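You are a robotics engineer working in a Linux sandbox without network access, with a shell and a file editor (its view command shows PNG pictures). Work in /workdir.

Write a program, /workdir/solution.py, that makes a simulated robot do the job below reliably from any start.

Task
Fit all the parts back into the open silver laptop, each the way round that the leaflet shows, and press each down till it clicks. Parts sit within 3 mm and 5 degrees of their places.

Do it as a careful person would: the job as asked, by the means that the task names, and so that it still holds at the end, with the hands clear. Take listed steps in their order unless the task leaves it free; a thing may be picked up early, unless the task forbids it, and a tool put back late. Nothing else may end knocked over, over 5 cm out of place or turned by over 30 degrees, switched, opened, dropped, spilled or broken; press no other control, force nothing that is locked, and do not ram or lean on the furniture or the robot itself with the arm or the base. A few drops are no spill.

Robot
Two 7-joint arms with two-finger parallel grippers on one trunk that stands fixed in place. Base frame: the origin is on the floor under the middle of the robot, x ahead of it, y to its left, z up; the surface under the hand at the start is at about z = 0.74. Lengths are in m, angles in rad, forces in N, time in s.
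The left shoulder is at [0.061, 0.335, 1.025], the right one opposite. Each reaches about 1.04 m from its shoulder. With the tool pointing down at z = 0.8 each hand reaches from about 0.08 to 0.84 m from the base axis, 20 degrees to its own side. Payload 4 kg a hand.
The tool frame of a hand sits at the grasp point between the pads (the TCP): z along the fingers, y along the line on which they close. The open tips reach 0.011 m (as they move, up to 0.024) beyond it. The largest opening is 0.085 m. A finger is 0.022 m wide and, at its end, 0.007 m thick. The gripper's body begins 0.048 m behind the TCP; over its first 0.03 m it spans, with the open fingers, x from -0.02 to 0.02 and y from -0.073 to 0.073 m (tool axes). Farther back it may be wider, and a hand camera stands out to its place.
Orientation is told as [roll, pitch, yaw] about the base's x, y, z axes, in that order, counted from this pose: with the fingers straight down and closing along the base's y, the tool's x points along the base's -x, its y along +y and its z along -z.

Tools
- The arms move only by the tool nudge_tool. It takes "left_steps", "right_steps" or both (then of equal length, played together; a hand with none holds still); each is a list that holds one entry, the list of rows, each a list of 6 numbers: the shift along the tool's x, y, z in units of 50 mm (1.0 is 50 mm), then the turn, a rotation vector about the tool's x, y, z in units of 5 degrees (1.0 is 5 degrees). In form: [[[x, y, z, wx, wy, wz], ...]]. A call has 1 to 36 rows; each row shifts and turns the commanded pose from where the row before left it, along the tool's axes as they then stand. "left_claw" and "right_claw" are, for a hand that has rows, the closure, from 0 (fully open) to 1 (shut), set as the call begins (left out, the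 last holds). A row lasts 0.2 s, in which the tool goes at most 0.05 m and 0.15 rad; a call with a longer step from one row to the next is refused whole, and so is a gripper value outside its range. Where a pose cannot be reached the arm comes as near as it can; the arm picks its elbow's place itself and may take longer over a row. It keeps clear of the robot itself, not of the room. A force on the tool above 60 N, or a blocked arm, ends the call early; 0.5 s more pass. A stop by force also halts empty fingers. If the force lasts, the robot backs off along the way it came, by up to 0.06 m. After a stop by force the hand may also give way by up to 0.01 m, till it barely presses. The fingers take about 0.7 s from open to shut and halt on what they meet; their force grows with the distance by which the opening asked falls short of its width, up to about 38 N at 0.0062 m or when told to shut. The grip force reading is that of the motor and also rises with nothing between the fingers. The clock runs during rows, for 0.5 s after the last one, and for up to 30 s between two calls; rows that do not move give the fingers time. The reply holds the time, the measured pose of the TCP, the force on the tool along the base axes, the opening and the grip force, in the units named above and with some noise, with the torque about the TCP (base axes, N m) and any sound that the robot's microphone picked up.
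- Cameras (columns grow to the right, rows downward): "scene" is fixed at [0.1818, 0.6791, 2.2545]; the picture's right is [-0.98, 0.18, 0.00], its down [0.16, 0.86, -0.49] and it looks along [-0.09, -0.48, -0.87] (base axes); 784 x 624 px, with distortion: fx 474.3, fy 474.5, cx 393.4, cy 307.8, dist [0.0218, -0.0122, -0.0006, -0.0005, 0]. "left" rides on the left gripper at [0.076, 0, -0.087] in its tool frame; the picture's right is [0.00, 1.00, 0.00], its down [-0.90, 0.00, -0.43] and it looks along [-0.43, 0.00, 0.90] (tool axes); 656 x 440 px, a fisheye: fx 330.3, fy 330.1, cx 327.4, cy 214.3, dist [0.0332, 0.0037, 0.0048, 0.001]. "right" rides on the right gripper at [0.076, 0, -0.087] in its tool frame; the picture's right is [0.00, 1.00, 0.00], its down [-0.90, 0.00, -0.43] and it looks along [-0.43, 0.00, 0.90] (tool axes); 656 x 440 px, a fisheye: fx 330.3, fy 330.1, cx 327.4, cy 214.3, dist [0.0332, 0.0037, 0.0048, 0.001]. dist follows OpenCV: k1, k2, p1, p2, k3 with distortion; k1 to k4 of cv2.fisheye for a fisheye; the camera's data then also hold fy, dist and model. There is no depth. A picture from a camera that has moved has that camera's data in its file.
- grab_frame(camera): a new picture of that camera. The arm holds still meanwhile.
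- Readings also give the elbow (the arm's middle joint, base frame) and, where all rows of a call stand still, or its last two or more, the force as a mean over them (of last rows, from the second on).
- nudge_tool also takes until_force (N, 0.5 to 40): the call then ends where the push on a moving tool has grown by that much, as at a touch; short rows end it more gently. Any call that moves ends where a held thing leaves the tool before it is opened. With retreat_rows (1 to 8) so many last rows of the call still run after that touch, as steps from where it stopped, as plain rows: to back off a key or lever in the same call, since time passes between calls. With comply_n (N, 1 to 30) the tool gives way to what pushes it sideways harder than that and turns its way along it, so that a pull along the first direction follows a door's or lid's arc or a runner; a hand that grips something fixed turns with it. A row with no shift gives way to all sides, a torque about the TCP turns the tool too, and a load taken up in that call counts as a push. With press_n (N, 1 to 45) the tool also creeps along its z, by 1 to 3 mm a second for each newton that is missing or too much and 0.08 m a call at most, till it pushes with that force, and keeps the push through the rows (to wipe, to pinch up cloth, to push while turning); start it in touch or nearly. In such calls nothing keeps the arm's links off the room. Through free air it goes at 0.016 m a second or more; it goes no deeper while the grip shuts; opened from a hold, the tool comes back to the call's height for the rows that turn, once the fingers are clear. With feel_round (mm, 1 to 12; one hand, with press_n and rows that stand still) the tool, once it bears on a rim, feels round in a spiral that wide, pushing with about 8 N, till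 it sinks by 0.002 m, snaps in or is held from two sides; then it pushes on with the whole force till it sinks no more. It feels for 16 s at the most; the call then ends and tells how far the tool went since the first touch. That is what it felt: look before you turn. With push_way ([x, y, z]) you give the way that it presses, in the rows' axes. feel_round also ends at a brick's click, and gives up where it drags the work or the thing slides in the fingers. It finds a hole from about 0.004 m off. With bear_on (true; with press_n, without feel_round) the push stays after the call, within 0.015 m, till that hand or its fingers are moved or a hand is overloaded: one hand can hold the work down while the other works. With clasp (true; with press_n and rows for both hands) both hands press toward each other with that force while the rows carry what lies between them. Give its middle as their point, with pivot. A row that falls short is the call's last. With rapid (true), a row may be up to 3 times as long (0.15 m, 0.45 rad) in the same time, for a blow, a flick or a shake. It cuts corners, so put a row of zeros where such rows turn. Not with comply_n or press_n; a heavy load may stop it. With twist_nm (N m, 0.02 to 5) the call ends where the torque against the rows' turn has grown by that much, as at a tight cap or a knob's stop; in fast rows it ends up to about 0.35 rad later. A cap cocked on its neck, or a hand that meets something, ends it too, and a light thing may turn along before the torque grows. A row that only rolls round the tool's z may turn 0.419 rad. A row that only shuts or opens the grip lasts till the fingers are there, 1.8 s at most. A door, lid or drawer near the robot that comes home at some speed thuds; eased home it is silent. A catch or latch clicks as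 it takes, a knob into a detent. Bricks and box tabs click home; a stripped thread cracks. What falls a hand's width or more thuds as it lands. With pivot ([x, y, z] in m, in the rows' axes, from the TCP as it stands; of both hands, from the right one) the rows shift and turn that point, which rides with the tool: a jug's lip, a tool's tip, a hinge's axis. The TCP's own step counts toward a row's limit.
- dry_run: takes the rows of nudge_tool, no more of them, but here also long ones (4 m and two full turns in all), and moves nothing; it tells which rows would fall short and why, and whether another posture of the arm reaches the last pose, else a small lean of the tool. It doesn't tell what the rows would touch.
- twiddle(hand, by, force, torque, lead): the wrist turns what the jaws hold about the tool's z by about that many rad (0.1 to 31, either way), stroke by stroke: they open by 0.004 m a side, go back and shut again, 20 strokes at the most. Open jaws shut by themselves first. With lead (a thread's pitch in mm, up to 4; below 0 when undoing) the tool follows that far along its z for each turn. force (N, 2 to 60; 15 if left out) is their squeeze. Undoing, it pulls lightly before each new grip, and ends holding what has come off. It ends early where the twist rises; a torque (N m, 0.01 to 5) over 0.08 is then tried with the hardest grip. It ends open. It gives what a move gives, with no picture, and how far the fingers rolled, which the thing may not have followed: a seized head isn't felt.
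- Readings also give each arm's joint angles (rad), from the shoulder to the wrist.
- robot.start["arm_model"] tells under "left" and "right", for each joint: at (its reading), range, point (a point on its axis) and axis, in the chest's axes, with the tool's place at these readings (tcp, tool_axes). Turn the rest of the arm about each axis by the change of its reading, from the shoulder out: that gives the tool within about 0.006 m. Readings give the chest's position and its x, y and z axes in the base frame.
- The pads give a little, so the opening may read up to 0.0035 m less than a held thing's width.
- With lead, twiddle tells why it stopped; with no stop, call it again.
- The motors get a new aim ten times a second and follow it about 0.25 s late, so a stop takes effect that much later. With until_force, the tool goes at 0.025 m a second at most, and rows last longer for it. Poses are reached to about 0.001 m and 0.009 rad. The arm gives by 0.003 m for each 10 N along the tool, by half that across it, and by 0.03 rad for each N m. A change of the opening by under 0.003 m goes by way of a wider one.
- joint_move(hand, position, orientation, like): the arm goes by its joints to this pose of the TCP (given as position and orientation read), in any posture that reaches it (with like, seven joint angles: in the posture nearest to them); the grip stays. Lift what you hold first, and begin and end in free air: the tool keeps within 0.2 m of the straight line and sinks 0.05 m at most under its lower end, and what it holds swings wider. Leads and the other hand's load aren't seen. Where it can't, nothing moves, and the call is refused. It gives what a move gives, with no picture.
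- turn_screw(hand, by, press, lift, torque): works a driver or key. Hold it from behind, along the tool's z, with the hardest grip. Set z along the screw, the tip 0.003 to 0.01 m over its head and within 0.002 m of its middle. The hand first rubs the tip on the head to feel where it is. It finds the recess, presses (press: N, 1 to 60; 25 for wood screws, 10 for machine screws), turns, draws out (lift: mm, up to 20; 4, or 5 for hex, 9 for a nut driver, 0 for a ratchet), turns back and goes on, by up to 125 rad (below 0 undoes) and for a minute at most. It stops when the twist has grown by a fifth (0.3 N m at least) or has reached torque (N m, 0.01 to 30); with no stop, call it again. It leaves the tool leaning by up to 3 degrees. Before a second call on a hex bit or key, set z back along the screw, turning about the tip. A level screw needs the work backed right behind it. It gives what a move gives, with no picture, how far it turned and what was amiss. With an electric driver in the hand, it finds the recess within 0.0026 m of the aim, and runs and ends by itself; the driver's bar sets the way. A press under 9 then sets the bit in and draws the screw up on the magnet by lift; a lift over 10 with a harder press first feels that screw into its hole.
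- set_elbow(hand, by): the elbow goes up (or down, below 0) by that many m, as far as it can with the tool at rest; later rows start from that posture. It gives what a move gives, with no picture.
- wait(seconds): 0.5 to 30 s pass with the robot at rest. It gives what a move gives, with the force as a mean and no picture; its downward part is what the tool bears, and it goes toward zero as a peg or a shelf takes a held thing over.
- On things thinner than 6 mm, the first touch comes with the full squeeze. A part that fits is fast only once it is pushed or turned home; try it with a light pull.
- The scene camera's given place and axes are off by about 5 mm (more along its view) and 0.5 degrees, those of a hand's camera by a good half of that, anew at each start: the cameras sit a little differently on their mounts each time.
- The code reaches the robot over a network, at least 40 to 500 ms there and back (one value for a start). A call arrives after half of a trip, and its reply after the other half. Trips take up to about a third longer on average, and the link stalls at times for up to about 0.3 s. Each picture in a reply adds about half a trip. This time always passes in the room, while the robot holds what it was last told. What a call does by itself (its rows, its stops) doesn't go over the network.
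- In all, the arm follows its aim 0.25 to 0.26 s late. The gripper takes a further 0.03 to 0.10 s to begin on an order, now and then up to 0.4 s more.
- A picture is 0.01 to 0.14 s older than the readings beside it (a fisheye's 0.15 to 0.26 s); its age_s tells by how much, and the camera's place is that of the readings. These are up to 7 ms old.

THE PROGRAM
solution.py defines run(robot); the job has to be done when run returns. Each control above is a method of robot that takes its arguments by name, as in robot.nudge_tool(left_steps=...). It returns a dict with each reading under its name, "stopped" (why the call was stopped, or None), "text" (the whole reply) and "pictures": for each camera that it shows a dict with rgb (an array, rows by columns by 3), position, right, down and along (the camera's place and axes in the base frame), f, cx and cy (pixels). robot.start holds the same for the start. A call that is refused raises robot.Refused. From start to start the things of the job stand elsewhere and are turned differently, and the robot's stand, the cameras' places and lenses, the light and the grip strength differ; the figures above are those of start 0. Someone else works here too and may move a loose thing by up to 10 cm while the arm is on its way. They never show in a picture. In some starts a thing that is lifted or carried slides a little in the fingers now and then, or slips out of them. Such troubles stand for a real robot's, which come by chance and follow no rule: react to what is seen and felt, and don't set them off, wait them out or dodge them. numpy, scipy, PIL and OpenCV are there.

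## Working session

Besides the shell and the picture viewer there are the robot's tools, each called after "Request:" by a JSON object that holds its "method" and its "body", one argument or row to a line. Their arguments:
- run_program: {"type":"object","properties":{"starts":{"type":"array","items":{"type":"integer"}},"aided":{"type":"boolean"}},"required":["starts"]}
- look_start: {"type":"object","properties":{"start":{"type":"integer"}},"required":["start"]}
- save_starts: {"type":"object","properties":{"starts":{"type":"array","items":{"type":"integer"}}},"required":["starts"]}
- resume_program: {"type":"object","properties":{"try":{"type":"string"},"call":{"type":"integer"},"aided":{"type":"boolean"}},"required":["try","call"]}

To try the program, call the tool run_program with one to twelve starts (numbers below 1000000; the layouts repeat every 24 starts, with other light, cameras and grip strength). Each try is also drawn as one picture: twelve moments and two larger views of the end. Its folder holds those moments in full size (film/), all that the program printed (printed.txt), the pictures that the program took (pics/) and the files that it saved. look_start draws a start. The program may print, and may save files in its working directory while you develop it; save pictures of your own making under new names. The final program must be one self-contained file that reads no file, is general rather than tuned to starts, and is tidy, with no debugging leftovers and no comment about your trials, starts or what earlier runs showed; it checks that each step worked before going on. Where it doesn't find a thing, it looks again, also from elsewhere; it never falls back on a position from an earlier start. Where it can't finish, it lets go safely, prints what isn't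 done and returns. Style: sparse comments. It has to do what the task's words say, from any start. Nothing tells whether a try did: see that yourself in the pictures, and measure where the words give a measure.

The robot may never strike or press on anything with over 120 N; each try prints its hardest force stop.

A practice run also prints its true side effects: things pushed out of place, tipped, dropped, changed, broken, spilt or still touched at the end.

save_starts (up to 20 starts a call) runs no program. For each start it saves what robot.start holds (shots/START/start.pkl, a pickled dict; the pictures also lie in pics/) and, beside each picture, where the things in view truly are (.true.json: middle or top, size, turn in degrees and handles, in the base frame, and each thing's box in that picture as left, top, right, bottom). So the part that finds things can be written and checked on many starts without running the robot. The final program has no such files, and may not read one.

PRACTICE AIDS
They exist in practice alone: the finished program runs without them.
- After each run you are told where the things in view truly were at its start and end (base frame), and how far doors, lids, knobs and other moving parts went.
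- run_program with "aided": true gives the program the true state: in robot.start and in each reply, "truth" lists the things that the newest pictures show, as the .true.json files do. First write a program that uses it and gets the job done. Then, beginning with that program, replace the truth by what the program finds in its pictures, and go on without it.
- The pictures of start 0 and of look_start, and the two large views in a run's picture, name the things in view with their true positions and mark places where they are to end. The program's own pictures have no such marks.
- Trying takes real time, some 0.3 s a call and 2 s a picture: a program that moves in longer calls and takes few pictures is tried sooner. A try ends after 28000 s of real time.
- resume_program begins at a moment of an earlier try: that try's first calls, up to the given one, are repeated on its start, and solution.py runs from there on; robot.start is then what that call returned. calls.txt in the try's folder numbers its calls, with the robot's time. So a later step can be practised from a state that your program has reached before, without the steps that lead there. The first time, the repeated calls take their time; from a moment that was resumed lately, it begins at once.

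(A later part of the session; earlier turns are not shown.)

```bash
cd /workdir && cat dev/p5_scene.py dev/p6_plan.py
```

```text
# What lies where.

LEAFLET = np.array([(x, y, z) for y in (-0.21, 0.21) for x, z in ((0, 0), (0.195, 0), (0.15, 0.265), (0.195, 0.265))])
LEVELS = [(0, MAT), (0.014, PINK), (0.013, None)]
GLIMPSED, SURE = 0.6, 0.68


class Part:
    def __init__(self, kind):
        self.kind, self.model = kind, kind.model
        self.place = self.last_seen = self.bay = None
        self.failures = Counter()

    def turned_like(self, place, other):
        """Of the poses that look the same as place, the one that is turned most like other."""
        if other is None or self.kind.symmetry == 1:
            return place
        turn = wrap(yaw_of(other) - yaw_of(place))
        return place @ pose(yaw=turn - wrap(turn, np.pi) if self.kind.symmetry == 2 else turn)

    def offset(self, place, other):
        """How far, seen from above, the part's corners lie apart in the two poses."""
        return np.linalg.norm((apply(place, self.model.corners) - apply(other, self.model.corners))[:, :2], axis=1).max()


def footprint(model, place, margin=0.0):
    counts = ((model.high - model.low + 2 * margin) / 0.012).astype(int) + 2
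    xs, ys = map(np.linspace, model.low - margin, model.high + margin, counts)
    return apply(place, [(x, y, 0) for x in xs for y in ys])


def covers(model, place, points, margin=0.0):
    local = apply(inv(place), points)[..., :2]
    return ((local > model.low - margin) & (local < model.high + margin)).all(-1)


class Scene:
    CENTRE, REACH, CELL_SIZE = (0.6, 0, BENCH_Z), (0.42, 0.6), 0.005

    def __init__(self):
        self.parts = [Part(kind) for kind in LEAFLET_ORDER for _ in kind.bays]
        self.laptop = self.leaflet = self.cells = self.bare = None

    def seat(self, bay):
        return self.laptop @ pose(np.multiply(bay, MM))

    def open_bays(self, kind):
        return [bay for bay in kind.bays if all(part.bay != bay for part in self.parts)]

    def loose(self, but=None):
        return [part for part in self.parts if part is not but and not part.bay and part.place is not None]

    def fitted_bodies(self):
        return [apply(self.seat(part.bay), part.model.corners) for part in self.parts if part.bay]

    def find_laptop(self, views):
        views = [view.without(self.fitted_bodies()) for view in views]
        (score, guess), = match(views, LAPTOP, self.CENTRE, (0.3, 0.4), 0.004, np.radians(range(0, 360, 4)), MAT,
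                                shown=0.35)
        if score > 0.62:
            self.laptop = fit(views, LAPTOP, guess, LYING, spans=(10, 6, 4, 2.5))[0]
        return score > 0.62

    def track_laptop(self, view):
        place, support = fit([view.without(self.fitted_bodies())], LAPTOP, self.laptop, LYING)
        if support > 0.6:
            self.laptop = place
        return support > 0.6

    def find_leaflet(self, views):
        (score, place), = match(views, LEAFLET_EDGE, (0.78, 0, BENCH_Z), (0.22, 0.4), 0.004,
                                np.radians(np.arange(-36, 37, 1.5)), None, shown=0.5)
        if score > 0.6:
            self.leaflet = place
        return score > 0.6

    def find_part(self, part, views, centre=CENTRE, reach=REACH, levels=LEVELS, least=GLIMPSED):
        def vacant(place):
            return not any(covers(other.model, other.place, place[:3, 3]) for other in self.loose(part)
                           if other.kind is part.kind)

        views = [view.without([apply(self.leaflet, LEAFLET)]) for view in views]
        twins = [self.seat(bay) for bay in part.kind.bays if bay not in self.open_bays(part.kind)]
        found = recognise(views, part.kind, centre, reach, levels, 1 if max(reach) < 0.05 else 4,
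                          lambda place: vacant(place) and all(apart(place, twin) > 0.02 for twin in twins))
        if found.merit > least:
            part.place = part.turned_like(found.place, part.last_seen)
            part.last_seen = part.place
        return found.merit > least

    def map_mat(self, views):
        """Note where the mat is bare, or will be once the parts and the laptop are off it."""
        self.cells, image, _ = top_view(views, self.CENTRE, self.REACH, self.CELL_SIZE)
        brightness = image.mean(-1, keepdims=True) + 1e-6
        self.bare = np.linalg.norm(image / brightness - MAT / np.mean(MAT), axis=-1) < 0.07
        self.bare &= brightness[..., 0] > 0.45 * np.mean(MAT)
        for model, place in [(LAPTOP, self.laptop), *((part.model, part.place) for part in self.loose())]:
            if place[2, 3] < BENCH_Z + 0.004:
                self.bare |= covers(model, place, self.cells, 0.016)

    def room(self, part):
        """A function that gives the least distance of points from anything on the mat but this part."""
        free = self.bare & ~covers(LAPTOP, self.laptop, self.cells)
        for other in self.loose(part):
            free &= ~covers(other.model, other.place, self.cells)
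        distance = cv2.distanceTransform(free.astype(np.uint8), cv2.DIST_L2, 5) * self.CELL_SIZE
        return lambda points: sample(distance, (points - self.cells[0, 0])[None, :, :2] / self.CELL_SIZE).min()

    def clearance(self, hand, balls):
        """How far balls given in the hand's frame stay off the leaflet and its prop."""
        if self.leaflet is None:
            return 1.0
        x, y, z = apply(inv(self.leaflet) @ hand, balls[:, :3]).T
        outside = np.max([0.5 * z - 0.866 * x, z - 0.265, x - 0.195], 0)
        beside = np.abs(y) - 0.21
        gaps = np.hypot(np.maximum(outside, 0), np.maximum(beside, 0)) + np.minimum(np.maximum(outside, beside), 0)
        return (gaps - balls[:, 3]).min()


# Planning. Costs are about one for every six degrees that the hand leans.

# A way to hold a part; frame is the hand's pose in the part's frame.
Hold = namedtuple('Hold', 'cost arm grip frame')
# The next thing to do with a part: 'insert' it in bay, 'shift' it to place, or 'rake' till the hand is at place.
Move = namedtuple('Move', 'cost action hold place bay', defaults=[None])
CARRY_Z = BENCH_Z + 0.053
OFF_LEAFLET = 0.005
NEVER = np.inf


def cheapest(options, count=None):
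    return sorted((option for option in options if option[0] < NEVER), key=lambda option: option[0])[:count]


def grip_frame(grip, pitch):
    """The hand leaning about its closing line, with the tips' lower corner at the grip's height."""
    corner = np.sign(pitch) * FINGER
    inset = corner * max(0, 1 - abs(pitch) / 45) if grip.width else 0
    return (pose(np.multiply((grip.x, grip.y, grip.tips), MM), np.radians(grip.turn))
            @ pose((inset, 0, 0), lean=(0, np.radians(pitch))) @ pose((-corner, 0, tip_depth(grip.width * MM))))


def wide(grip):
    return min(grip.width * MM + 0.012, WIDEST)


def hovering(hand, place):
    return shifted(hand, z=max(CARRY_Z - place[2, 3], 0.03))


class Planner:
    def __init__(self, scene, arms):
        self.scene, self.arms = scene, arms

    def margin(self, arm, hand, balls=hand_balls(WIDEST)):
        return min(arm.ease(hand), self.scene.clearance(hand, balls) - OFF_LEAFLET)

    def route(self, arm, end, balls):
        """The most direct way that stays in reach and off the leaflet."""
        def tucked(hand, farthest, lift):
            distance, bearing, _ = arm.wrist(hand)
            lift += max(0, (balls[:, :3] @ hand[2, :3]).min() - balls[:, 2].min())
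            twist = np.clip(arm.posture(hand)[2], 0.4, 2 * np.pi - 0.4)
            return arm.under_wrist(np.clip(distance, 0.4, farthest), bearing, hand[2, 3] + lift,
                                   bearing + arm.side * twist)

        def passable(hand):
            return arm.ease(hand) > min(0, arm.ease(start), arm.ease(end)) - 0.004 and (
                self.scene.clearance(hand, balls) > min(0.02, *(
                    0.8 * self.scene.clearance(stop, balls) + 0.05 * apart(stop, hand) - 0.001 for stop in (start, end))))

        start = arm.aim
        detours = [[]]
        for farthest, lift in ((0.68, 0.01), (0.56, 0.01), (0.66, 0.1), (0.5, 0.1)):
            ends = [tucked(hand, farthest, lift) for hand in (start, end)]
            detours += [ends[:1], ends[1:], ends]
        for detour in detours:
            stops = [start, *detour, end]
            path = [hand for a, b in zip(stops, stops[1:]) for hand in arm.swing(a, b)]
            if all(passable(hand) for a, b in zip([start, *path], path) for hand in (blend(a, b, 0.5), b)):
                return path
        raise Mishap('no clear way for the hand')

    def reach(self, hold, model, place, spare=0.0):
        """Cost and pose of the hand for a part at place; far out the part may be canted a little."""
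        arm = hold.arm
        if arm.ease(place @ hold.frame) < -0.04:
            return NEVER, None
        turn, balls = pose(yaw=yaw_of(hold.frame)), hand_balls(wide(hold.grip))
        best = NEVER, None
        for roll in (0, 1.5, -1.5, 3, -3, 4.5, -4.5, 6, -6, 9, -9, 12, -12):
            canted = turn @ pose(lean=(np.radians(roll), 0)) @ turn.T
            heights = apply(canted, model.corners[::2])[:, 2]
            cost = 0.3 * abs(roll) + 900 * np.ptp(heights)
            if np.ptp(heights) > 0.005 or cost >= best[0]:
                break
            hand = shifted(place @ canted @ hold.frame, z=-heights.min())
            above = hovering(hand, place)
            if min(arm.ease(hand), arm.ease(above)) < spare:
                continue
            gap = min(self.scene.clearance(one, balls) for one in np.linspace(hand, above, 7))
            cost += 400 * max(0, 0.015 - gap) + 15 * max(0, abs((hand @ LENS)[1, 3]) - 0.42)
            cost += max(0, abs(arm.posture(hand)[2] - np.pi) - 2.2)
            if gap > OFF_LEAFLET and cost < best[0]:
                best = cost, hand
        return best

    def holds(self, part, arms, grips):
        for arm, grip, flip, pitch in itertools.product(arms, grips, (0, 180), range(-20, 45, 4)):
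            cost = grip.cost + max(pitch / 6, -pitch / 4) + 1.5 * part.failures[arm, grip]
            yield Hold(cost, arm, grip, grip_frame(grip._replace(turn=grip.turn + flip), pitch))

    def effort(self, arm, hand):
        return 0.15 * abs(arm.posture(hand)[2] - arm.posture(arm.aim)[2]) + min(2 * angle_between(hand, arm.aim), 0.5)

    def seats(self, part):
        return [(bay, self.scene.seat(bay) @ pose(yaw=2 * np.pi * k / part.kind.symmetry))
                for bay in self.scene.open_bays(part.kind) for k in range(part.kind.symmetry)]

    def next_move(self, part):
        """Straight into a bay if one hold serves at both ends, else by way of a better place on the mat."""
        picks, puts, direct = [], [], []
        for hold in self.holds(part, self.arms, part.kind.grips):
            pick, hand = self.reach(hold, part.model, levelled(part.place))
            pick += 0 if hand is None else self.effort(hold.arm, hand)
            put, bay, seat = min(((self.reach(hold, part.model, seat)[0], bay, seat) for bay, seat in self.seats(part)),
                                 key=lambda option: option[0])
            picks.append((hold.cost + pick, hold))
            puts.append((hold.cost + put, hold))
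            direct.append(Move(hold.cost + pick + put, 'insert', hold, seat, bay))
        picks, puts, moves = cheapest(picks, 5), cheapest(puts, 4), cheapest(direct, 1)
        if not puts:
            raise Mishap('its bay is out of reach')
        puts = [put for put in puts if put[0] < puts[0][0] + 1.5]
        for cost, hold in picks:
            cost = cost - 0.7 * hold.cost + puts[0][0] + 3
            if all(cost < move.cost for move in moves):
                moves += [Move(cost, 'shift', hold, place) for place in self.stopover(part, hold, puts)]
        if all(move.cost > puts[0][0] + 7 for move in moves):
            moves += [move._replace(cost=puts[0][0] + 7) for move in self.rakes(part)]
        if not moves:
            raise Mishap('it lies out of reach')
        return cheapest(moves)[0]

    def stopover(self, part, hold, puts):
        """A free place, if there is one, where this hold can leave the part for one of the holds in puts."""
        room, model = self.scene.room(part), part.model
        spots = [spot for spot in self.scene.cells[::6, ::6].reshape(-1, 3) if spot[0] > 0.3 and room(spot[None]) > 0.04]
        spots.sort(key=lambda spot: np.linalg.norm(spot - part.place[:3, 3]) - 3 * min(room(spot[None]), 0.09))
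        for spot, turn in itertools.product(spots, sorted(range(-150, 181, 30), key=abs)):
            place = pose(spot, yaw_of(part.place) + np.radians(turn))
            if (hold.arm.ease(place @ hold.frame) > 0.004 and room(footprint(model, place)) > 0.028
                    and self.reach(hold, model, place, 0.004)[0] < 0.7
                    and any(self.reach(put, model, place, 0.005)[0] < 0.7 for _, put in puts)):
                return [place]
        return []

    def rakes(self, part):
        """The best way, if any, to draw a part nearer with the finger tips set down behind it."""
        room, model, moves = self.scene.room(part), part.model, []
        holds = [hold for hold in self.holds(part, self.arms, part.kind.grips) if hold.cost < 5]
        for arm, turn in itertools.product(self.arms, range(0, 360, 90)):
            side = pose(yaw=np.radians(turn))
            x, y, _ = apply(side.T, model.corners).T
            middle = apply(side, (x.min() - 0.021, y.mean(), 0)) / MM
            grip = Grip(*middle[:2], turn, np.clip(0.7 * np.ptp(y) / MM - 12, 1, 70), 3.5, 0)
            frames = [grip_frame(grip, pitch) for pitch in range(4, 56, 4)]
            behind = apply(part.place @ side, [(x.min() - 0.02, y.mean() + k * grip.width * MM, 0) for k in (-0.5, 0.5)])

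            def first_hold(place):
                options = (Hold(tilt_of(frame) * 10, arm, grip, frame) for frame in frames)
                return next((hold for hold in options if self.reach(hold, model, place)[0] < 0.7), None)

            start = first_hold(part.place)
            if start is None or room(behind) < 0.01 or part.place[2, 3] > BENCH_Z + 0.004:
                continue
            for length, veer in itertools.product((0.04, 0.07, 0.1, 0.13, 0.16), (0, 0.35, -0.35)):
                way = (part.place @ side)[:3, :3] @ (length * np.cos(veer), length * np.sin(veer), 0)
                end = shifted(part.place, *way)
                pushed = end @ side @ pose((0.01, 0, 0)) @ side.T
                finish = first_hold(pushed)
                swept = np.vstack([footprint(model, shifted(part.place, *way * k)) for k in (0.25, 0.5, 0.75, 1)])
                if finish and room(swept) > 0.008 and room(footprint(model, end)) > 0.018:
                    after = min((hold.cost + self.reach(hold, model, end)[0] for hold in holds), default=NEVER)
                    moves.append(Move(start.cost + 20 * length + 3 * abs(veer) + after, 'rake', start,
                                      pushed @ finish.frame))
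        return cheapest(moves, 1)

    def press_pose(self, part, arm, seat, spot):
        """Pose of the hand with its shut tips on a spot of the part."""
        grips = [Grip(*spot[:2], turn, 0, spot[2], 0) for turn in (0, 45, 90, 135)]
        hands = [(hold.cost, seat @ hold.frame) for hold in self.holds(part, [arm], grips)]
        options = cheapest((cost + 6 * self.effort(arm, hand), hand) for cost, hand in hands
                           if all(self.margin(arm, one, hand_balls(0)) > 0 for one in (hand, hovering(hand, seat))))
        if not options:
            raise Mishap('it cannot be reached to press it')
        return options[0][1]

    def vantage(self, arm, point, height):
        """A pose from which the camera sees the point well, or None."""
        options = []
        for yaw, pitch in itertools.product(np.radians(range(0, 360, 20)), np.radians((0, 12, 24, 36))):
            hand = pose(yaw=yaw, lean=(0, pitch))
            sight_line = apply(hand, (0.3, 0, -1))
            hand[:3, 3] = point + height * sight_line / sight_line[2] - (hand @ LENS)[:3, 3]
            for back in (0, 0.05, 0.1, 0.15):
                distance, bearing, _ = arm.wrist(hand)
                near = arm.under_wrist(distance - back, bearing, hand[2, 3], yaw, (0, pitch))
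                if self.margin(arm, near) > 0.004:
                    options.append((4 * pitch + 30 * back + 3 * self.effort(arm, near), near))
        return next((hand for _, hand in cheapest(options)), None)
```

```bash
cd /workdir && cat dev/p7_job.py; cat dev/rec.py; cat mk.sh lg.sh dev/ed.py
```

```text
# The job.

SURVEYS = [[(0.62, 0.28), (0.38, 0.3)], [(0.68, 0.44), (0.66, 0.12), (0.36, 0.1)]]
SQUEEZE = 0.006
AT_LIMIT = -0.005


class Job:
    def __init__(self, robot):
        readings = dict(robot.start)
        self.arms = [Arm(robot, name, readings) for name in ('left', 'right')]
        self.views = [arm.view(robot.start['pictures'][arm.name]) for arm in self.arms]
        self.scene = Scene()
        self.planner = Planner(self.scene, self.arms)
        self.part = self.hold = None

    def balls(self, arm, opening=None):
        balls = hand_balls(round(opening or arm.read('opening'), 3))
        if self.hold is None or self.hold.arm is not arm:
            return balls
        return np.vstack([balls, np.c_[apply(inv(self.hold.frame), self.part.model.corners), np.zeros(8)]])

    def go(self, arm, end, opening=None):
        # The readings slowly correct what is known of the commanded pose.
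        arm.aim = blend(arm.aim, arm.hand, 0.3)
        arm.follow(self.planner.route(arm, end, self.balls(arm, opening)) + [end] * 2, opening)
        if np.linalg.norm((arm.hand - end)[:3, 3]) > 0.012 or angle_between(arm.hand, end) > 0.05:
            arm.aim = arm.hand
            raise Mishap('the arm fell short of its aim')

    def park(self, arm):
        aside = pose((0.38, 0.44 * arm.side, 0.98), 1.5 * arm.side)
        if apart(arm.aim, aside) > 0.02:
            self.go(arm, aside)

    def travel(self, arm, end, opening=None):
        self.park(next(other for other in self.arms if other is not arm))
        self.go(arm, end, opening)

    def look(self, arm):
        """A view with the part in the hand masked out."""
        view = arm.look()
        return view.without([apply(view.hand @ inv(self.hold.frame), self.part.model.corners)] if self.hold else [])

    def survey(self, stations):
        views = []
        for arm in self.arms:
            for x, y in stations:
                hand = pose((x, y * arm.side, 1.04))
                self.go(arm, hand @ pose(yaw=arm.wrist(hand)[1] + 0.4 * arm.side), 0.07)
                views.append(arm.look())
            self.park(arm)
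        return views

    def prepare(self):
        scene = self.scene
        for arm, view in zip(self.arms, self.views):
            arm.balance = white_balance(view)
            view.image *= arm.balance
        for stations in SURVEYS:
            self.views += self.survey(stations)
            if scene.find_laptop(self.views) and scene.find_leaflet(self.views):
                break
        else:
            raise Mishap('the laptop and its leaflet were not found')
        for arm in reversed(self.arms):
            self.calibrate(arm)
        scene.leaflet = fit(self.views, SHEET, scene.leaflet, LYING)[0]
        beside = [view.without([apply(scene.laptop, LAPTOP.corners[::2])]) for view in self.views]
        for part in scene.parts:
            scene.find_part(part, beside, levels=LEVELS[:2])
        scene.map_mat(self.views)

    def calibrate(self, arm):
        """Find how the camera sits on its mount by looking at the laptop from three sides."""
        for _ in range(3):
            distance, bearing, _ = arm.wrist(self.scene.laptop)
            views = []
            for twist in (0.8, 2.7, 4.6):
                hand = arm.under_wrist(np.clip(distance, 0.45, 0.65), bearing, 0.86, bearing + arm.side * twist)
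                self.travel(arm, hand @ pose((0.03, 0, 0)))
                views.append(arm.look())
            self.scene.find_laptop(views[-1:]) or self.scene.find_laptop(views)
            place, _ = fit(views, LAPTOP, self.scene.laptop, LYING, arm.mount, spans=(14, 8, 4, 2.5))
            if all(fit([view], LAPTOP, place, [0.01] * 6, spans=[2.5])[1] > 0.65 for view in views):
                self.scene.laptop = place
                return
            arm.mount[:] = 0
        raise Mishap('the laptop was not seen clearly')

    def search(self, part):
        """Look round where the part was last seen, then all over the bench."""
        if part.last_seen is not None:
            point = np.r_[part.last_seen[:2, 3], BENCH_Z]
            near, far = sorted(self.arms, key=lambda arm: arm.wrist(part.last_seen)[0] + apart(arm.aim, part.last_seen))
            for arm, height in ((near, 0.24), (far, 0.2)):
                hand = self.planner.vantage(arm, point, height)
                if hand is not None:
                    self.travel(arm, hand, WIDEST)
                    if self.scene.find_part(part, [arm.look()], point, (0.16, 0.16)):
                        return
        for stations in SURVEYS:
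            views = self.survey(stations)
            self.scene.find_laptop(views)
            if self.scene.find_part(part, views):
                return
        raise Mishap('it was not found')

    def approach(self, part):
        """Hover over the part until a close look agrees with the plan; gives the move and the hand's pose."""
        for _ in range(5):
            if part.place is None:
                self.search(part)
            planned, move = levelled(part.place), self.planner.next_move(part)
            arm = move.hold.arm
            hand = self.planner.reach(move.hold, part.model, planned)[1]
            self.travel(arm, hovering(hand, planned), wide(move.hold.grip))
            view, part.place = arm.look(), None
            if self.scene.find_part(part, [view], planned[:3, 3], (0.02, 0.02), least=SURE):
                hand = self.planner.reach(move.hold, part.model, levelled(part.place), AT_LIMIT)[1]
                if hand is not None and part.offset(planned, part.place) < 0.012:
                    return move, hand
            else:
                self.scene.find_part(part, [view], planned[:3, 3], (0.13, 0.13), least=SURE)
        raise Mishap('it was not seen clearly')

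    def sink(self, arm, hand, leeway):
        """Lower the open fingers to their pose; they may be held up by leeway at most."""
        near = shifted(hand, z=0.014)
        start = shifted(hand, z=max(arm.aim[2, 3] - hand[2, 3] - 0.015, 0.014))
        path = arm.line(start, 0.005) + between(start, near, 0.005) + between(near, shifted(hand, z=0.001), 0.0025)
        touched = arm.play(path, until_force=5)
        for _ in range(4):
            miss = (hand - arm.hand)[:3, 3]
            if touched or (abs(miss[2]) < 0.7 * MM and np.hypot(*miss[:2]) < 1.6 * MM):
                break
            touched = arm.play([shifted(arm.aim, *0.7 * miss)], until_force=5)
        if arm.hand[2, 3] - hand[2, 3] > max(leeway, 1.5 * MM):
            raise Mishap('the fingers met something on the way down')

    def grasp(self, part, hold, hand):
        arm, grip = hold.arm, hold.grip
        cant = abs(hand[2, 1]) * grip.width
        hand = shifted(hand, z=-np.clip(grip.tips - 1.5, 0, cant / 2) * MM)
        self.sink(arm, hand, part.model.top - (grip.tips + 2.5) * MM)
        frame = inv(levelled(part.place)) @ arm.hand
        slide = (frame - hold.frame)[:3, 3]
        arm.follow([arm.aim] * 2, grip.width * MM - SQUEEZE)
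        self.hold = hold._replace(frame=shifted(hold.frame, *slide - hold.frame[:3, 1] * (slide @ hold.frame[:3, 1])))
        if abs(arm.read('opening') - grip.width * MM) > (1.5 if sum(part.failures.values()) < 2 else 4.5) * MM:
            self.release(0.012)
            raise Mishap('the fingers did not close on it as they should')

    def release(self, play=0.005):
        arm = self.hold.arm
        self.part.place = self.part.last_seen = levelled(arm.hand @ inv(self.hold.frame))
        self.hold = None
        arm.follow([arm.aim] * 2 + arm.line(shifted(arm.aim, z=0.025), 0.009), arm.read('opening') + play)

    def rise(self, arm):
        lowest = (apply(arm.aim, self.balls(arm)[:, :3])[:, 2] - self.balls(arm)[:, 3]).min()
        if lowest < CARRY_Z - 0.012:
            arm.follow(arm.line(shifted(arm.aim, z=CARRY_Z - 0.003 - lowest)))

    def rake(self, part, move, hand):
        arm = move.hold.arm
        self.sink(arm, hand, 0.002)
        end = shifted(move.place, z=(arm.aim - hand)[2, 3])
        stopped = arm.play(arm.line(end, 0.005), until_force=12)
        part.place = part.last_seen = shifted(part.place, *0.9 * (arm.hand - hand)[:2, 3])
        self.rise(arm)
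        if stopped:
            raise Mishap('it would not slide')

    def carry(self, place):
        hand = self.planner.reach(self.hold, self.part.model, place, AT_LIMIT)[1]
        if hand is None:
            raise Mishap('its place cannot be reached with this hold')
        self.rise(self.hold.arm)
        self.travel(self.hold.arm, hovering(hand, place))
        return hand

    def set_down(self, place):
        arm, hand = self.hold.arm, self.carry(place)
        near = shifted(hand, z=0.008)
        arm.play(arm.line(near, 0.005) + between(near, shifted(hand, z=-0.004), 0.0015), until_force=3)
        if arm.hand[2, 3] - hand[2, 3] > 0.007:
            self.scene.bare &= ~covers(self.part.model, place, self.scene.cells)
            raise Mishap('something lies where it was to be set down')
        self.release(0.01)

    def check_hold(self, view):
        """See how the part sits in the fingers, for it may have slid."""
        hold, model = self.hold, self.part.model
        axes = pose(np.multiply((hold.grip.x, hold.grip.y, 0), MM), yaw_of(hold.frame))
        order = [1, 0, 2, 4, 3, 5] if hold.grip.turn % 180 else slice(None)
        expected = view.hand @ inv(hold.frame)
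        found = sight(view, model, expected, np.array([3, 1, 0.6, 0.4, 0.8, 0.5])[order])
        slid = best_of(sight(view, model, expected @ axes @ pose((x * MM, 0, 0), lean=(0, pitch)) @ inv(axes),
                             np.array([5, 2, 3, 2, 6, 1.5])[order])
                       for x in (0, 5, -5, 10, -10) for pitch in (0, 0.17, -0.17))
        if slid.merit > found.merit + 0.06:
            found = slid
        if found.merit < 0.5:
            raise Mishap('it sits askew in the fingers')
        change = inv(expected) @ found.place
        if np.ptp(apply(change, model.corners[::2])[:, 2]) < 2 * MM:
            change = levelled(change @ pose((0, 0, model.height))) @ pose((0, 0, -model.height))
        self.hold = hold._replace(frame=inv(change) @ hold.frame)

    def follow_laptop(self, arm):
        point = self.scene.laptop[:3, 3]
        for height in (0.2, 0.3):
            hand = self.planner.vantage(arm, point, height)
            if hand is not None:
                self.travel(arm, hand)
                if self.scene.find_laptop([self.look(arm)]):
                    return
        raise Mishap('the laptop is no longer seen')

    def insert(self, part, move):
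        scene, arm = self.scene, move.hold.arm
        way_round = pose(yaw=yaw_of(move.place) - yaw_of(scene.laptop))
        for _ in range(4):
            planned = scene.seat(move.bay) @ way_round
            self.carry(planned)
            view = arm.look()
            self.check_hold(view)
            view = view.without([apply(view.hand @ inv(self.hold.frame), part.model.corners)])
            if scene.track_laptop(view):
                seat = scene.seat(move.bay) @ way_round
                hand = self.planner.reach(self.hold, part.model, seat, AT_LIMIT)[1]
                if hand is not None and apart(hand, arm.aim) < 0.02 and angle_between(hand, arm.aim) < 0.1:
                    break
            elif not scene.find_laptop([view]):
                self.follow_laptop(arm)
        else:
            raise Mishap('its bay was not seen clearly')
        clicks = arm.clicks
        self.lower(part, hand)
        self.release()
        part.place = part.last_seen = seat
        if arm.clicks == clicks and not self.press(part, arm, seat):
            raise Mishap('it did not click')
        part.bay = move.bay

    def lower(self, part, hand):
        """Bring the part down between the corner guides; the joints stick, so this may take a few goes."""
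        arm, held = self.hold.arm, inv(self.hold.frame)
        clicks, near = arm.clicks, shifted(hand, z=0.011)
        path = arm.line(shifted(hand, z=0.022), 0.005) + between(shifted(hand, z=0.022), near, 0.004)
        for attempt in range(8):
            touched = arm.play(path + between(path[-1], shifted(path[-1], z=hand[2, 3] - path[-1][2, 3] - 0.006), 0.0011),
                               until_force=3)
            if not self.holding():
                raise Mishap('it slipped out of the fingers')
            now = arm.hand
            if arm.clicks > clicks or not touched:
                return
            if now[2, 3] - hand[2, 3] < 1.5 * MM:
                if tilt_of(hand @ held) < 0.02:
                    arm.touch(0.005, 7)
                return
            if part.offset(now @ held, hand @ held) < (0.55 + 0.05 * attempt + 3 * part.model.radius) * MM:
                return
            lifted = shifted(arm.aim, z=0.003)
            turn = pose(yaw=0.6 * wrap(yaw_of(hand) - yaw_of(now)) if part.model.radius > 0.05 else 0)
            aimed = shifted(lifted, *0.6 * (hand - now)[:2, 3])
            aimed[:3, :3] = (turn @ aimed)[:3, :3]
            path = [lifted, aimed]

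    def holding(self):
        return self.hold.arm.read('opening') > self.hold.grip.width * MM - SQUEEZE + 1.2 * MM

    def press(self, part, arm, seat):
        clicks = arm.clicks
        for spot in part.kind.spots:
            hand = self.planner.press_pose(part, arm, seat, spot)
            if angle_between(hand, arm.aim) > 0.3:
                self.rise(arm)
            self.go(arm, shifted(hand, z=0.016), 0.001)
            near = shifted(hand, z=0.007)
            arm.play(arm.line(near, 0.005) + between(near, shifted(hand, z=-0.009), 0.0013), until_force=7)
            if arm.clicks == clicks:
                arm.touch(0.012, 16)
            arm.follow(arm.line(shifted(arm.aim, z=0.032)))
            if arm.clicks > clicks:
                return True
        return False

    def is_fast(self, part):
        """Try a gripped part that lies in a bay with a light pull."""
        arm = self.hold.arm
        for bay, seat in self.planner.seats(part):
            if part.offset(part.turned_like(part.place, seat), seat) < 2.5 * MM:
                start = arm.hand
                if arm.touch(-0.006, 4.5) and self.holding() and arm.hand[2, 3] - start[2, 3] < 2.5 * MM:
                    part.bay = bay
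                break
        return part.bay is not None

    def advance(self, part):
        move, hand = self.approach(part)
        try:
            if move.action == 'rake':
                self.rake(part, move, hand)
                return
            self.grasp(part, move.hold, hand)
            if self.is_fast(part):
                self.release()
            elif move.action == 'shift':
                self.set_down(move.place)
            else:
                self.insert(part, move)
            self.rise(move.hold.arm)
        except Mishap:
            part.failures[move.hold.arm, move.hold.grip] += 1
            raise

    def let_go(self):
        """Leave the hands empty and raised, with a held part laid on the mat if that can be done."""
        part = self.part
        if self.hold and self.holding():
            with contextlib.suppress(Mishap):
                for place in self.planner.stopover(part, self.hold, [(0, self.hold)]):
                    self.set_down(place)
        if self.hold and self.holding():
            self.hold.arm.touch(self.hold.arm.aim[2, 3] - BENCH_Z, 3, 0.003)
        with contextlib.suppress(Mishap):
            if self.hold:
                self.release(0.012)
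                part.place = None
        for arm in self.arms:
            with contextlib.suppress(Mishap):
                self.rise(arm)

    def install(self, part):
        self.part = part
        for _ in range(12):
            try:
                self.advance(part)
            except Mishap as mishap:
                print(f'{part.kind.name}: {mishap}')
                self.let_go()
            if part.bay:
                return
        raise Mishap(f'the {part.kind.name} could not be fitted')


def run(robot):
    job = Job(robot)
    try:
        job.prepare()
        for part in job.scene.parts:
            job.install(part)
    except (Mishap, robot.Refused) as mishap:
        print(f'Stopping: {mishap}')
    with contextlib.suppress(Mishap, robot.Refused):
        job.let_go()
        for arm in job.arms:
            job.park(arm)
    missing = [part.kind.name for part in job.scene.parts if not part.bay]
    print(f'Not fitted: {", ".join(missing)}' if missing else 'All parts have clicked home.')
import pickle as _pk, time as _tm
class Rec:
    def __init__(s,robot):
        s._r=robot; s.start=robot.start; s.Refused=robot.Refused; s.n=0; s.f=open('log.txt','w'); s.truth=None; s.t=0
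    def __getattr__(s,name):
        fn=getattr(s._r,name)
        def call(**kw):
            s.n+=1
            try: r=fn(**kw)
            except s.Refused as e:
                s.f.write(f'#{s.n} {name} REFUSED {e}\n'); raise
            if r.get('truth'): s.truth=r['truth']
            s.t=r.get('time',s.t)
            if name=='grab_frame': s.f.write(f'#{s.n} grab {kw["camera"]}\n')
            elif name=='dry_run': s.f.write(f'#{s.n} dry {r["text"][:200]}\n')
            else:
                h='left' if 'left_steps' in kw or kw.get('hand')=='left' else 'right'
                rows=kw.get(h+'_steps',[[]])[0]
                o={k.replace(h+'_',''):(round(v,3) if isinstance(v,float) else v) for k,v in kw.items() if 'steps' not in k}
                ex={k:v for k,v in r.items() if not k.startswith(('left_','right_','chest','text','time','truth','pictures','left joints','right joints')) and v}
                s.f.write(f'#{s.n} t={r["time"]} {h[0]} n={len(rows)} d={np.round(np.sum(rows,0)[:3]*50,1).tolist() if rows else ""} {o or ""} p={np.round(np.array(r[h+"_position"])*1e3,1).tolist()} o={r[h+"_orientation"]} F={r.get(h+"_mean force",r[h+"_ft_force"])} w={r[h+"_opening"]} g={r[h+"_grip_force"]} j={np.round(r[h+"_joint angles"],1).tolist()} {ex or ""}\n'.replace('the force on the tool changed by as much as was asked; the commanded pose now lies on the row\'s line, as far along as the tool got','touch'))
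            s.f.flush()
            return r
        return call
    def log(s,*a): s.f.write('  '+' '.join(str(x) for x in a)+'\n'); s.f.flush()
def show(T): return np.round(np.r_[T[:3,3]*1e3,np.degrees(lean_of(T)),np.degrees(yaw_of(T))],1).tolist()
_view=Arm.view
def _newview(self,picture):
    v=_view(self,picture); n=self.robot.n or (998+(self.name=='right'))*10; v.n=n; v.truth=self.robot.truth
    cv2.imwrite(f'v{n:03d}.jpg',picture['rgb'][...,::-1],[cv2.IMWRITE_JPEG_QUALITY,97,cv2.IMWRITE_JPEG_SAMPLING_FACTOR,cv2.IMWRITE_JPEG_SAMPLING_FACTOR_444])
    with open('views.pkl','ab') as f: _pk.dump(dict(n=n,arm=self.name,hand=v.hand,opening=self.read('opening'),mount=self.mount.copy(),balance=self.balance.copy(),truth=v.truth,pic={k:picture[k] for k in('f','fy','cx','cy','dist')}),f)
    return v
Arm.view=_newview
_R=[None]
def _log(*a): _R[0].log(*a)
def _wrap(owner,name,after):
    fn=owner[name] if isinstance(owner,dict) else getattr(owner,name)
    def w(*a,**k):
        try: r=fn(*a,**k)
        except Mishap as e:
            if not hasattr(e,'told'): e.told=1; _log('!!',name,e)
            raise
        s=after(r,*a,**k)
        if s: _log(name,s)
        return r
    if isinstance(owner,dict): owner[name]=w
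    else: setattr(owner,name,w)
_NAMES=dict(zip([k.name for k in LEAFLET_ORDER],['blower fan','copper heat pipe','laptop ram board','yellow clock cell','wifi module','charging board','blue port board','slim disk','laptop speaker','flat battery']))
def _true(name): return [(t['centre'],t['yaw'],t.get('tilt'),t['foot_top_z'][0]) for t in _R[0].truth or [] if t['name']==_NAMES.get(name,name)] or ''
_S=[]; _F=[]
_wrap(globals(),'sight',lambda r,*a,**k:_S.append(r))
_wrap(globals(),'fit',lambda r,*a,**k:_F.append(r[1]))
_wrap(globals(),'recognise',lambda r,v,kind,c,reach,*a,**k:f'{kind.name} r={reach[0]} {r.merit:.2f} {r.place is not None and show(r.place)} {_true(kind.name)}')
_wrap(Scene,'track_laptop',lambda r,s,v:f'{_F[-1]:.2f} {show(s.laptop)}')
_wrap(Scene,'find_laptop',lambda r,s,v:f'{r} {r and show(s.laptop)}')
_wrap(Job,'calibrate',lambda r,j,a:f'{a.name} {np.round(a.mount*1e3,1).tolist()} {np.round(_F[-3:],2)} {show(j.scene.laptop)}')
_wrap(Job,'prepare',lambda r,j:f'leaflet {show(j.scene.leaflet)}'+str(cv2.imwrite('bare.png',j.scene.bare*np.uint8(255)))*0)
_wrap(Planner,'next_move',lambda m,p,part:f'== {part.kind.name} {m.action} {m.hold.arm.name} cost {m.cost:.1f} w={m.hold.grip.width} frame {show(m.hold.frame)} to {show(m.place)}')
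_wrap(Job,'grasp',lambda r,j,*a:f'w={j.hold.arm.read("opening")} {show(j.hold.frame)}')
_wrap(Job,'check_hold',lambda r,j,v:f'{_S[-16].merit:.2f} {best_of(_S[-15:]).merit:.2f} {show(j.hold.frame)}')
_wrap(Job,'lower',lambda r,j,part,hand:f'clicks {j.hold.arm.clicks} {show(j.hold.frame@inv(hand)@j.hold.arm.hand@inv(j.hold.frame))}')
_wrap(Job,'press',lambda r,*a:str(r))
def _saved(r,j,part):
    _pk.dump(dict(n=_R[0].n,laptop=j.scene.laptop,leaflet=j.scene.leaflet,bare=j.scene.bare,parts=[(p.place,p.last_seen,p.bay) for p in j.scene.parts],arms=[(a.mount,a.balance,a.aim) for a in j.arms]),open(f'state{_R[0].n}.pkl','wb'))
    return f'{part.kind.name} done at call {_R[0].n} t={_R[0].t}'
_wrap(Job,'install',_saved)
for _n in('advance','set_down','search','rake','let_go'): _wrap(Job,_n,lambda r,*a:None)
_run=run
def run(robot):
    _R[0]=Rec(robot); _run(_R[0])
cd /workdir; cat dev/p[0-9]_*.py dev/rec.py "$@" > solution.py; python3 -c "import solution"
# lg.sh RUN [from to]: without range only the notes
f=$(ls -d /workdir/runs/$(printf %03d $1)_*)/log.txt
if [ -z "$2" ]; then grep -v "^#" $f; else awk -v a=$2 -v b=$3 '/^#/{n=substr($1,2)+0} n>=a&&n<=b' $f; fi | sed -E "s/, 'stopped in row[^']*': .*//; s/\{'until_force': ([0-9.]+)\}/uf\1/; s/\{'stopped': .stopped in row ([0-9]+) \([a-z ]*\)/STOP\1/; s/-?0\.0, -?0\.0, //g; s/, /,/g" | cut -c1-${W:-220}
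def sub(f,a,b):
    import glob
    f=glob.glob('/workdir/dev/'+f+'*.py')[0]
    s=open(f).read(); assert s.count(a)==1,(f,a,s.count(a)); open(f,'w').write(s.replace(a,b))
def cut(f,a,b,new):
    import glob
    f=glob.glob('/workdir/dev/'+f+'*.py')[0]
    s=open(f).read(); assert s.count(a)==1,(f,a,s.count(a)); i=s.index(a); j=s.index(b,i+1) if b else len(s); open(f,'w').write(s[:i]+new+s[j:])
```

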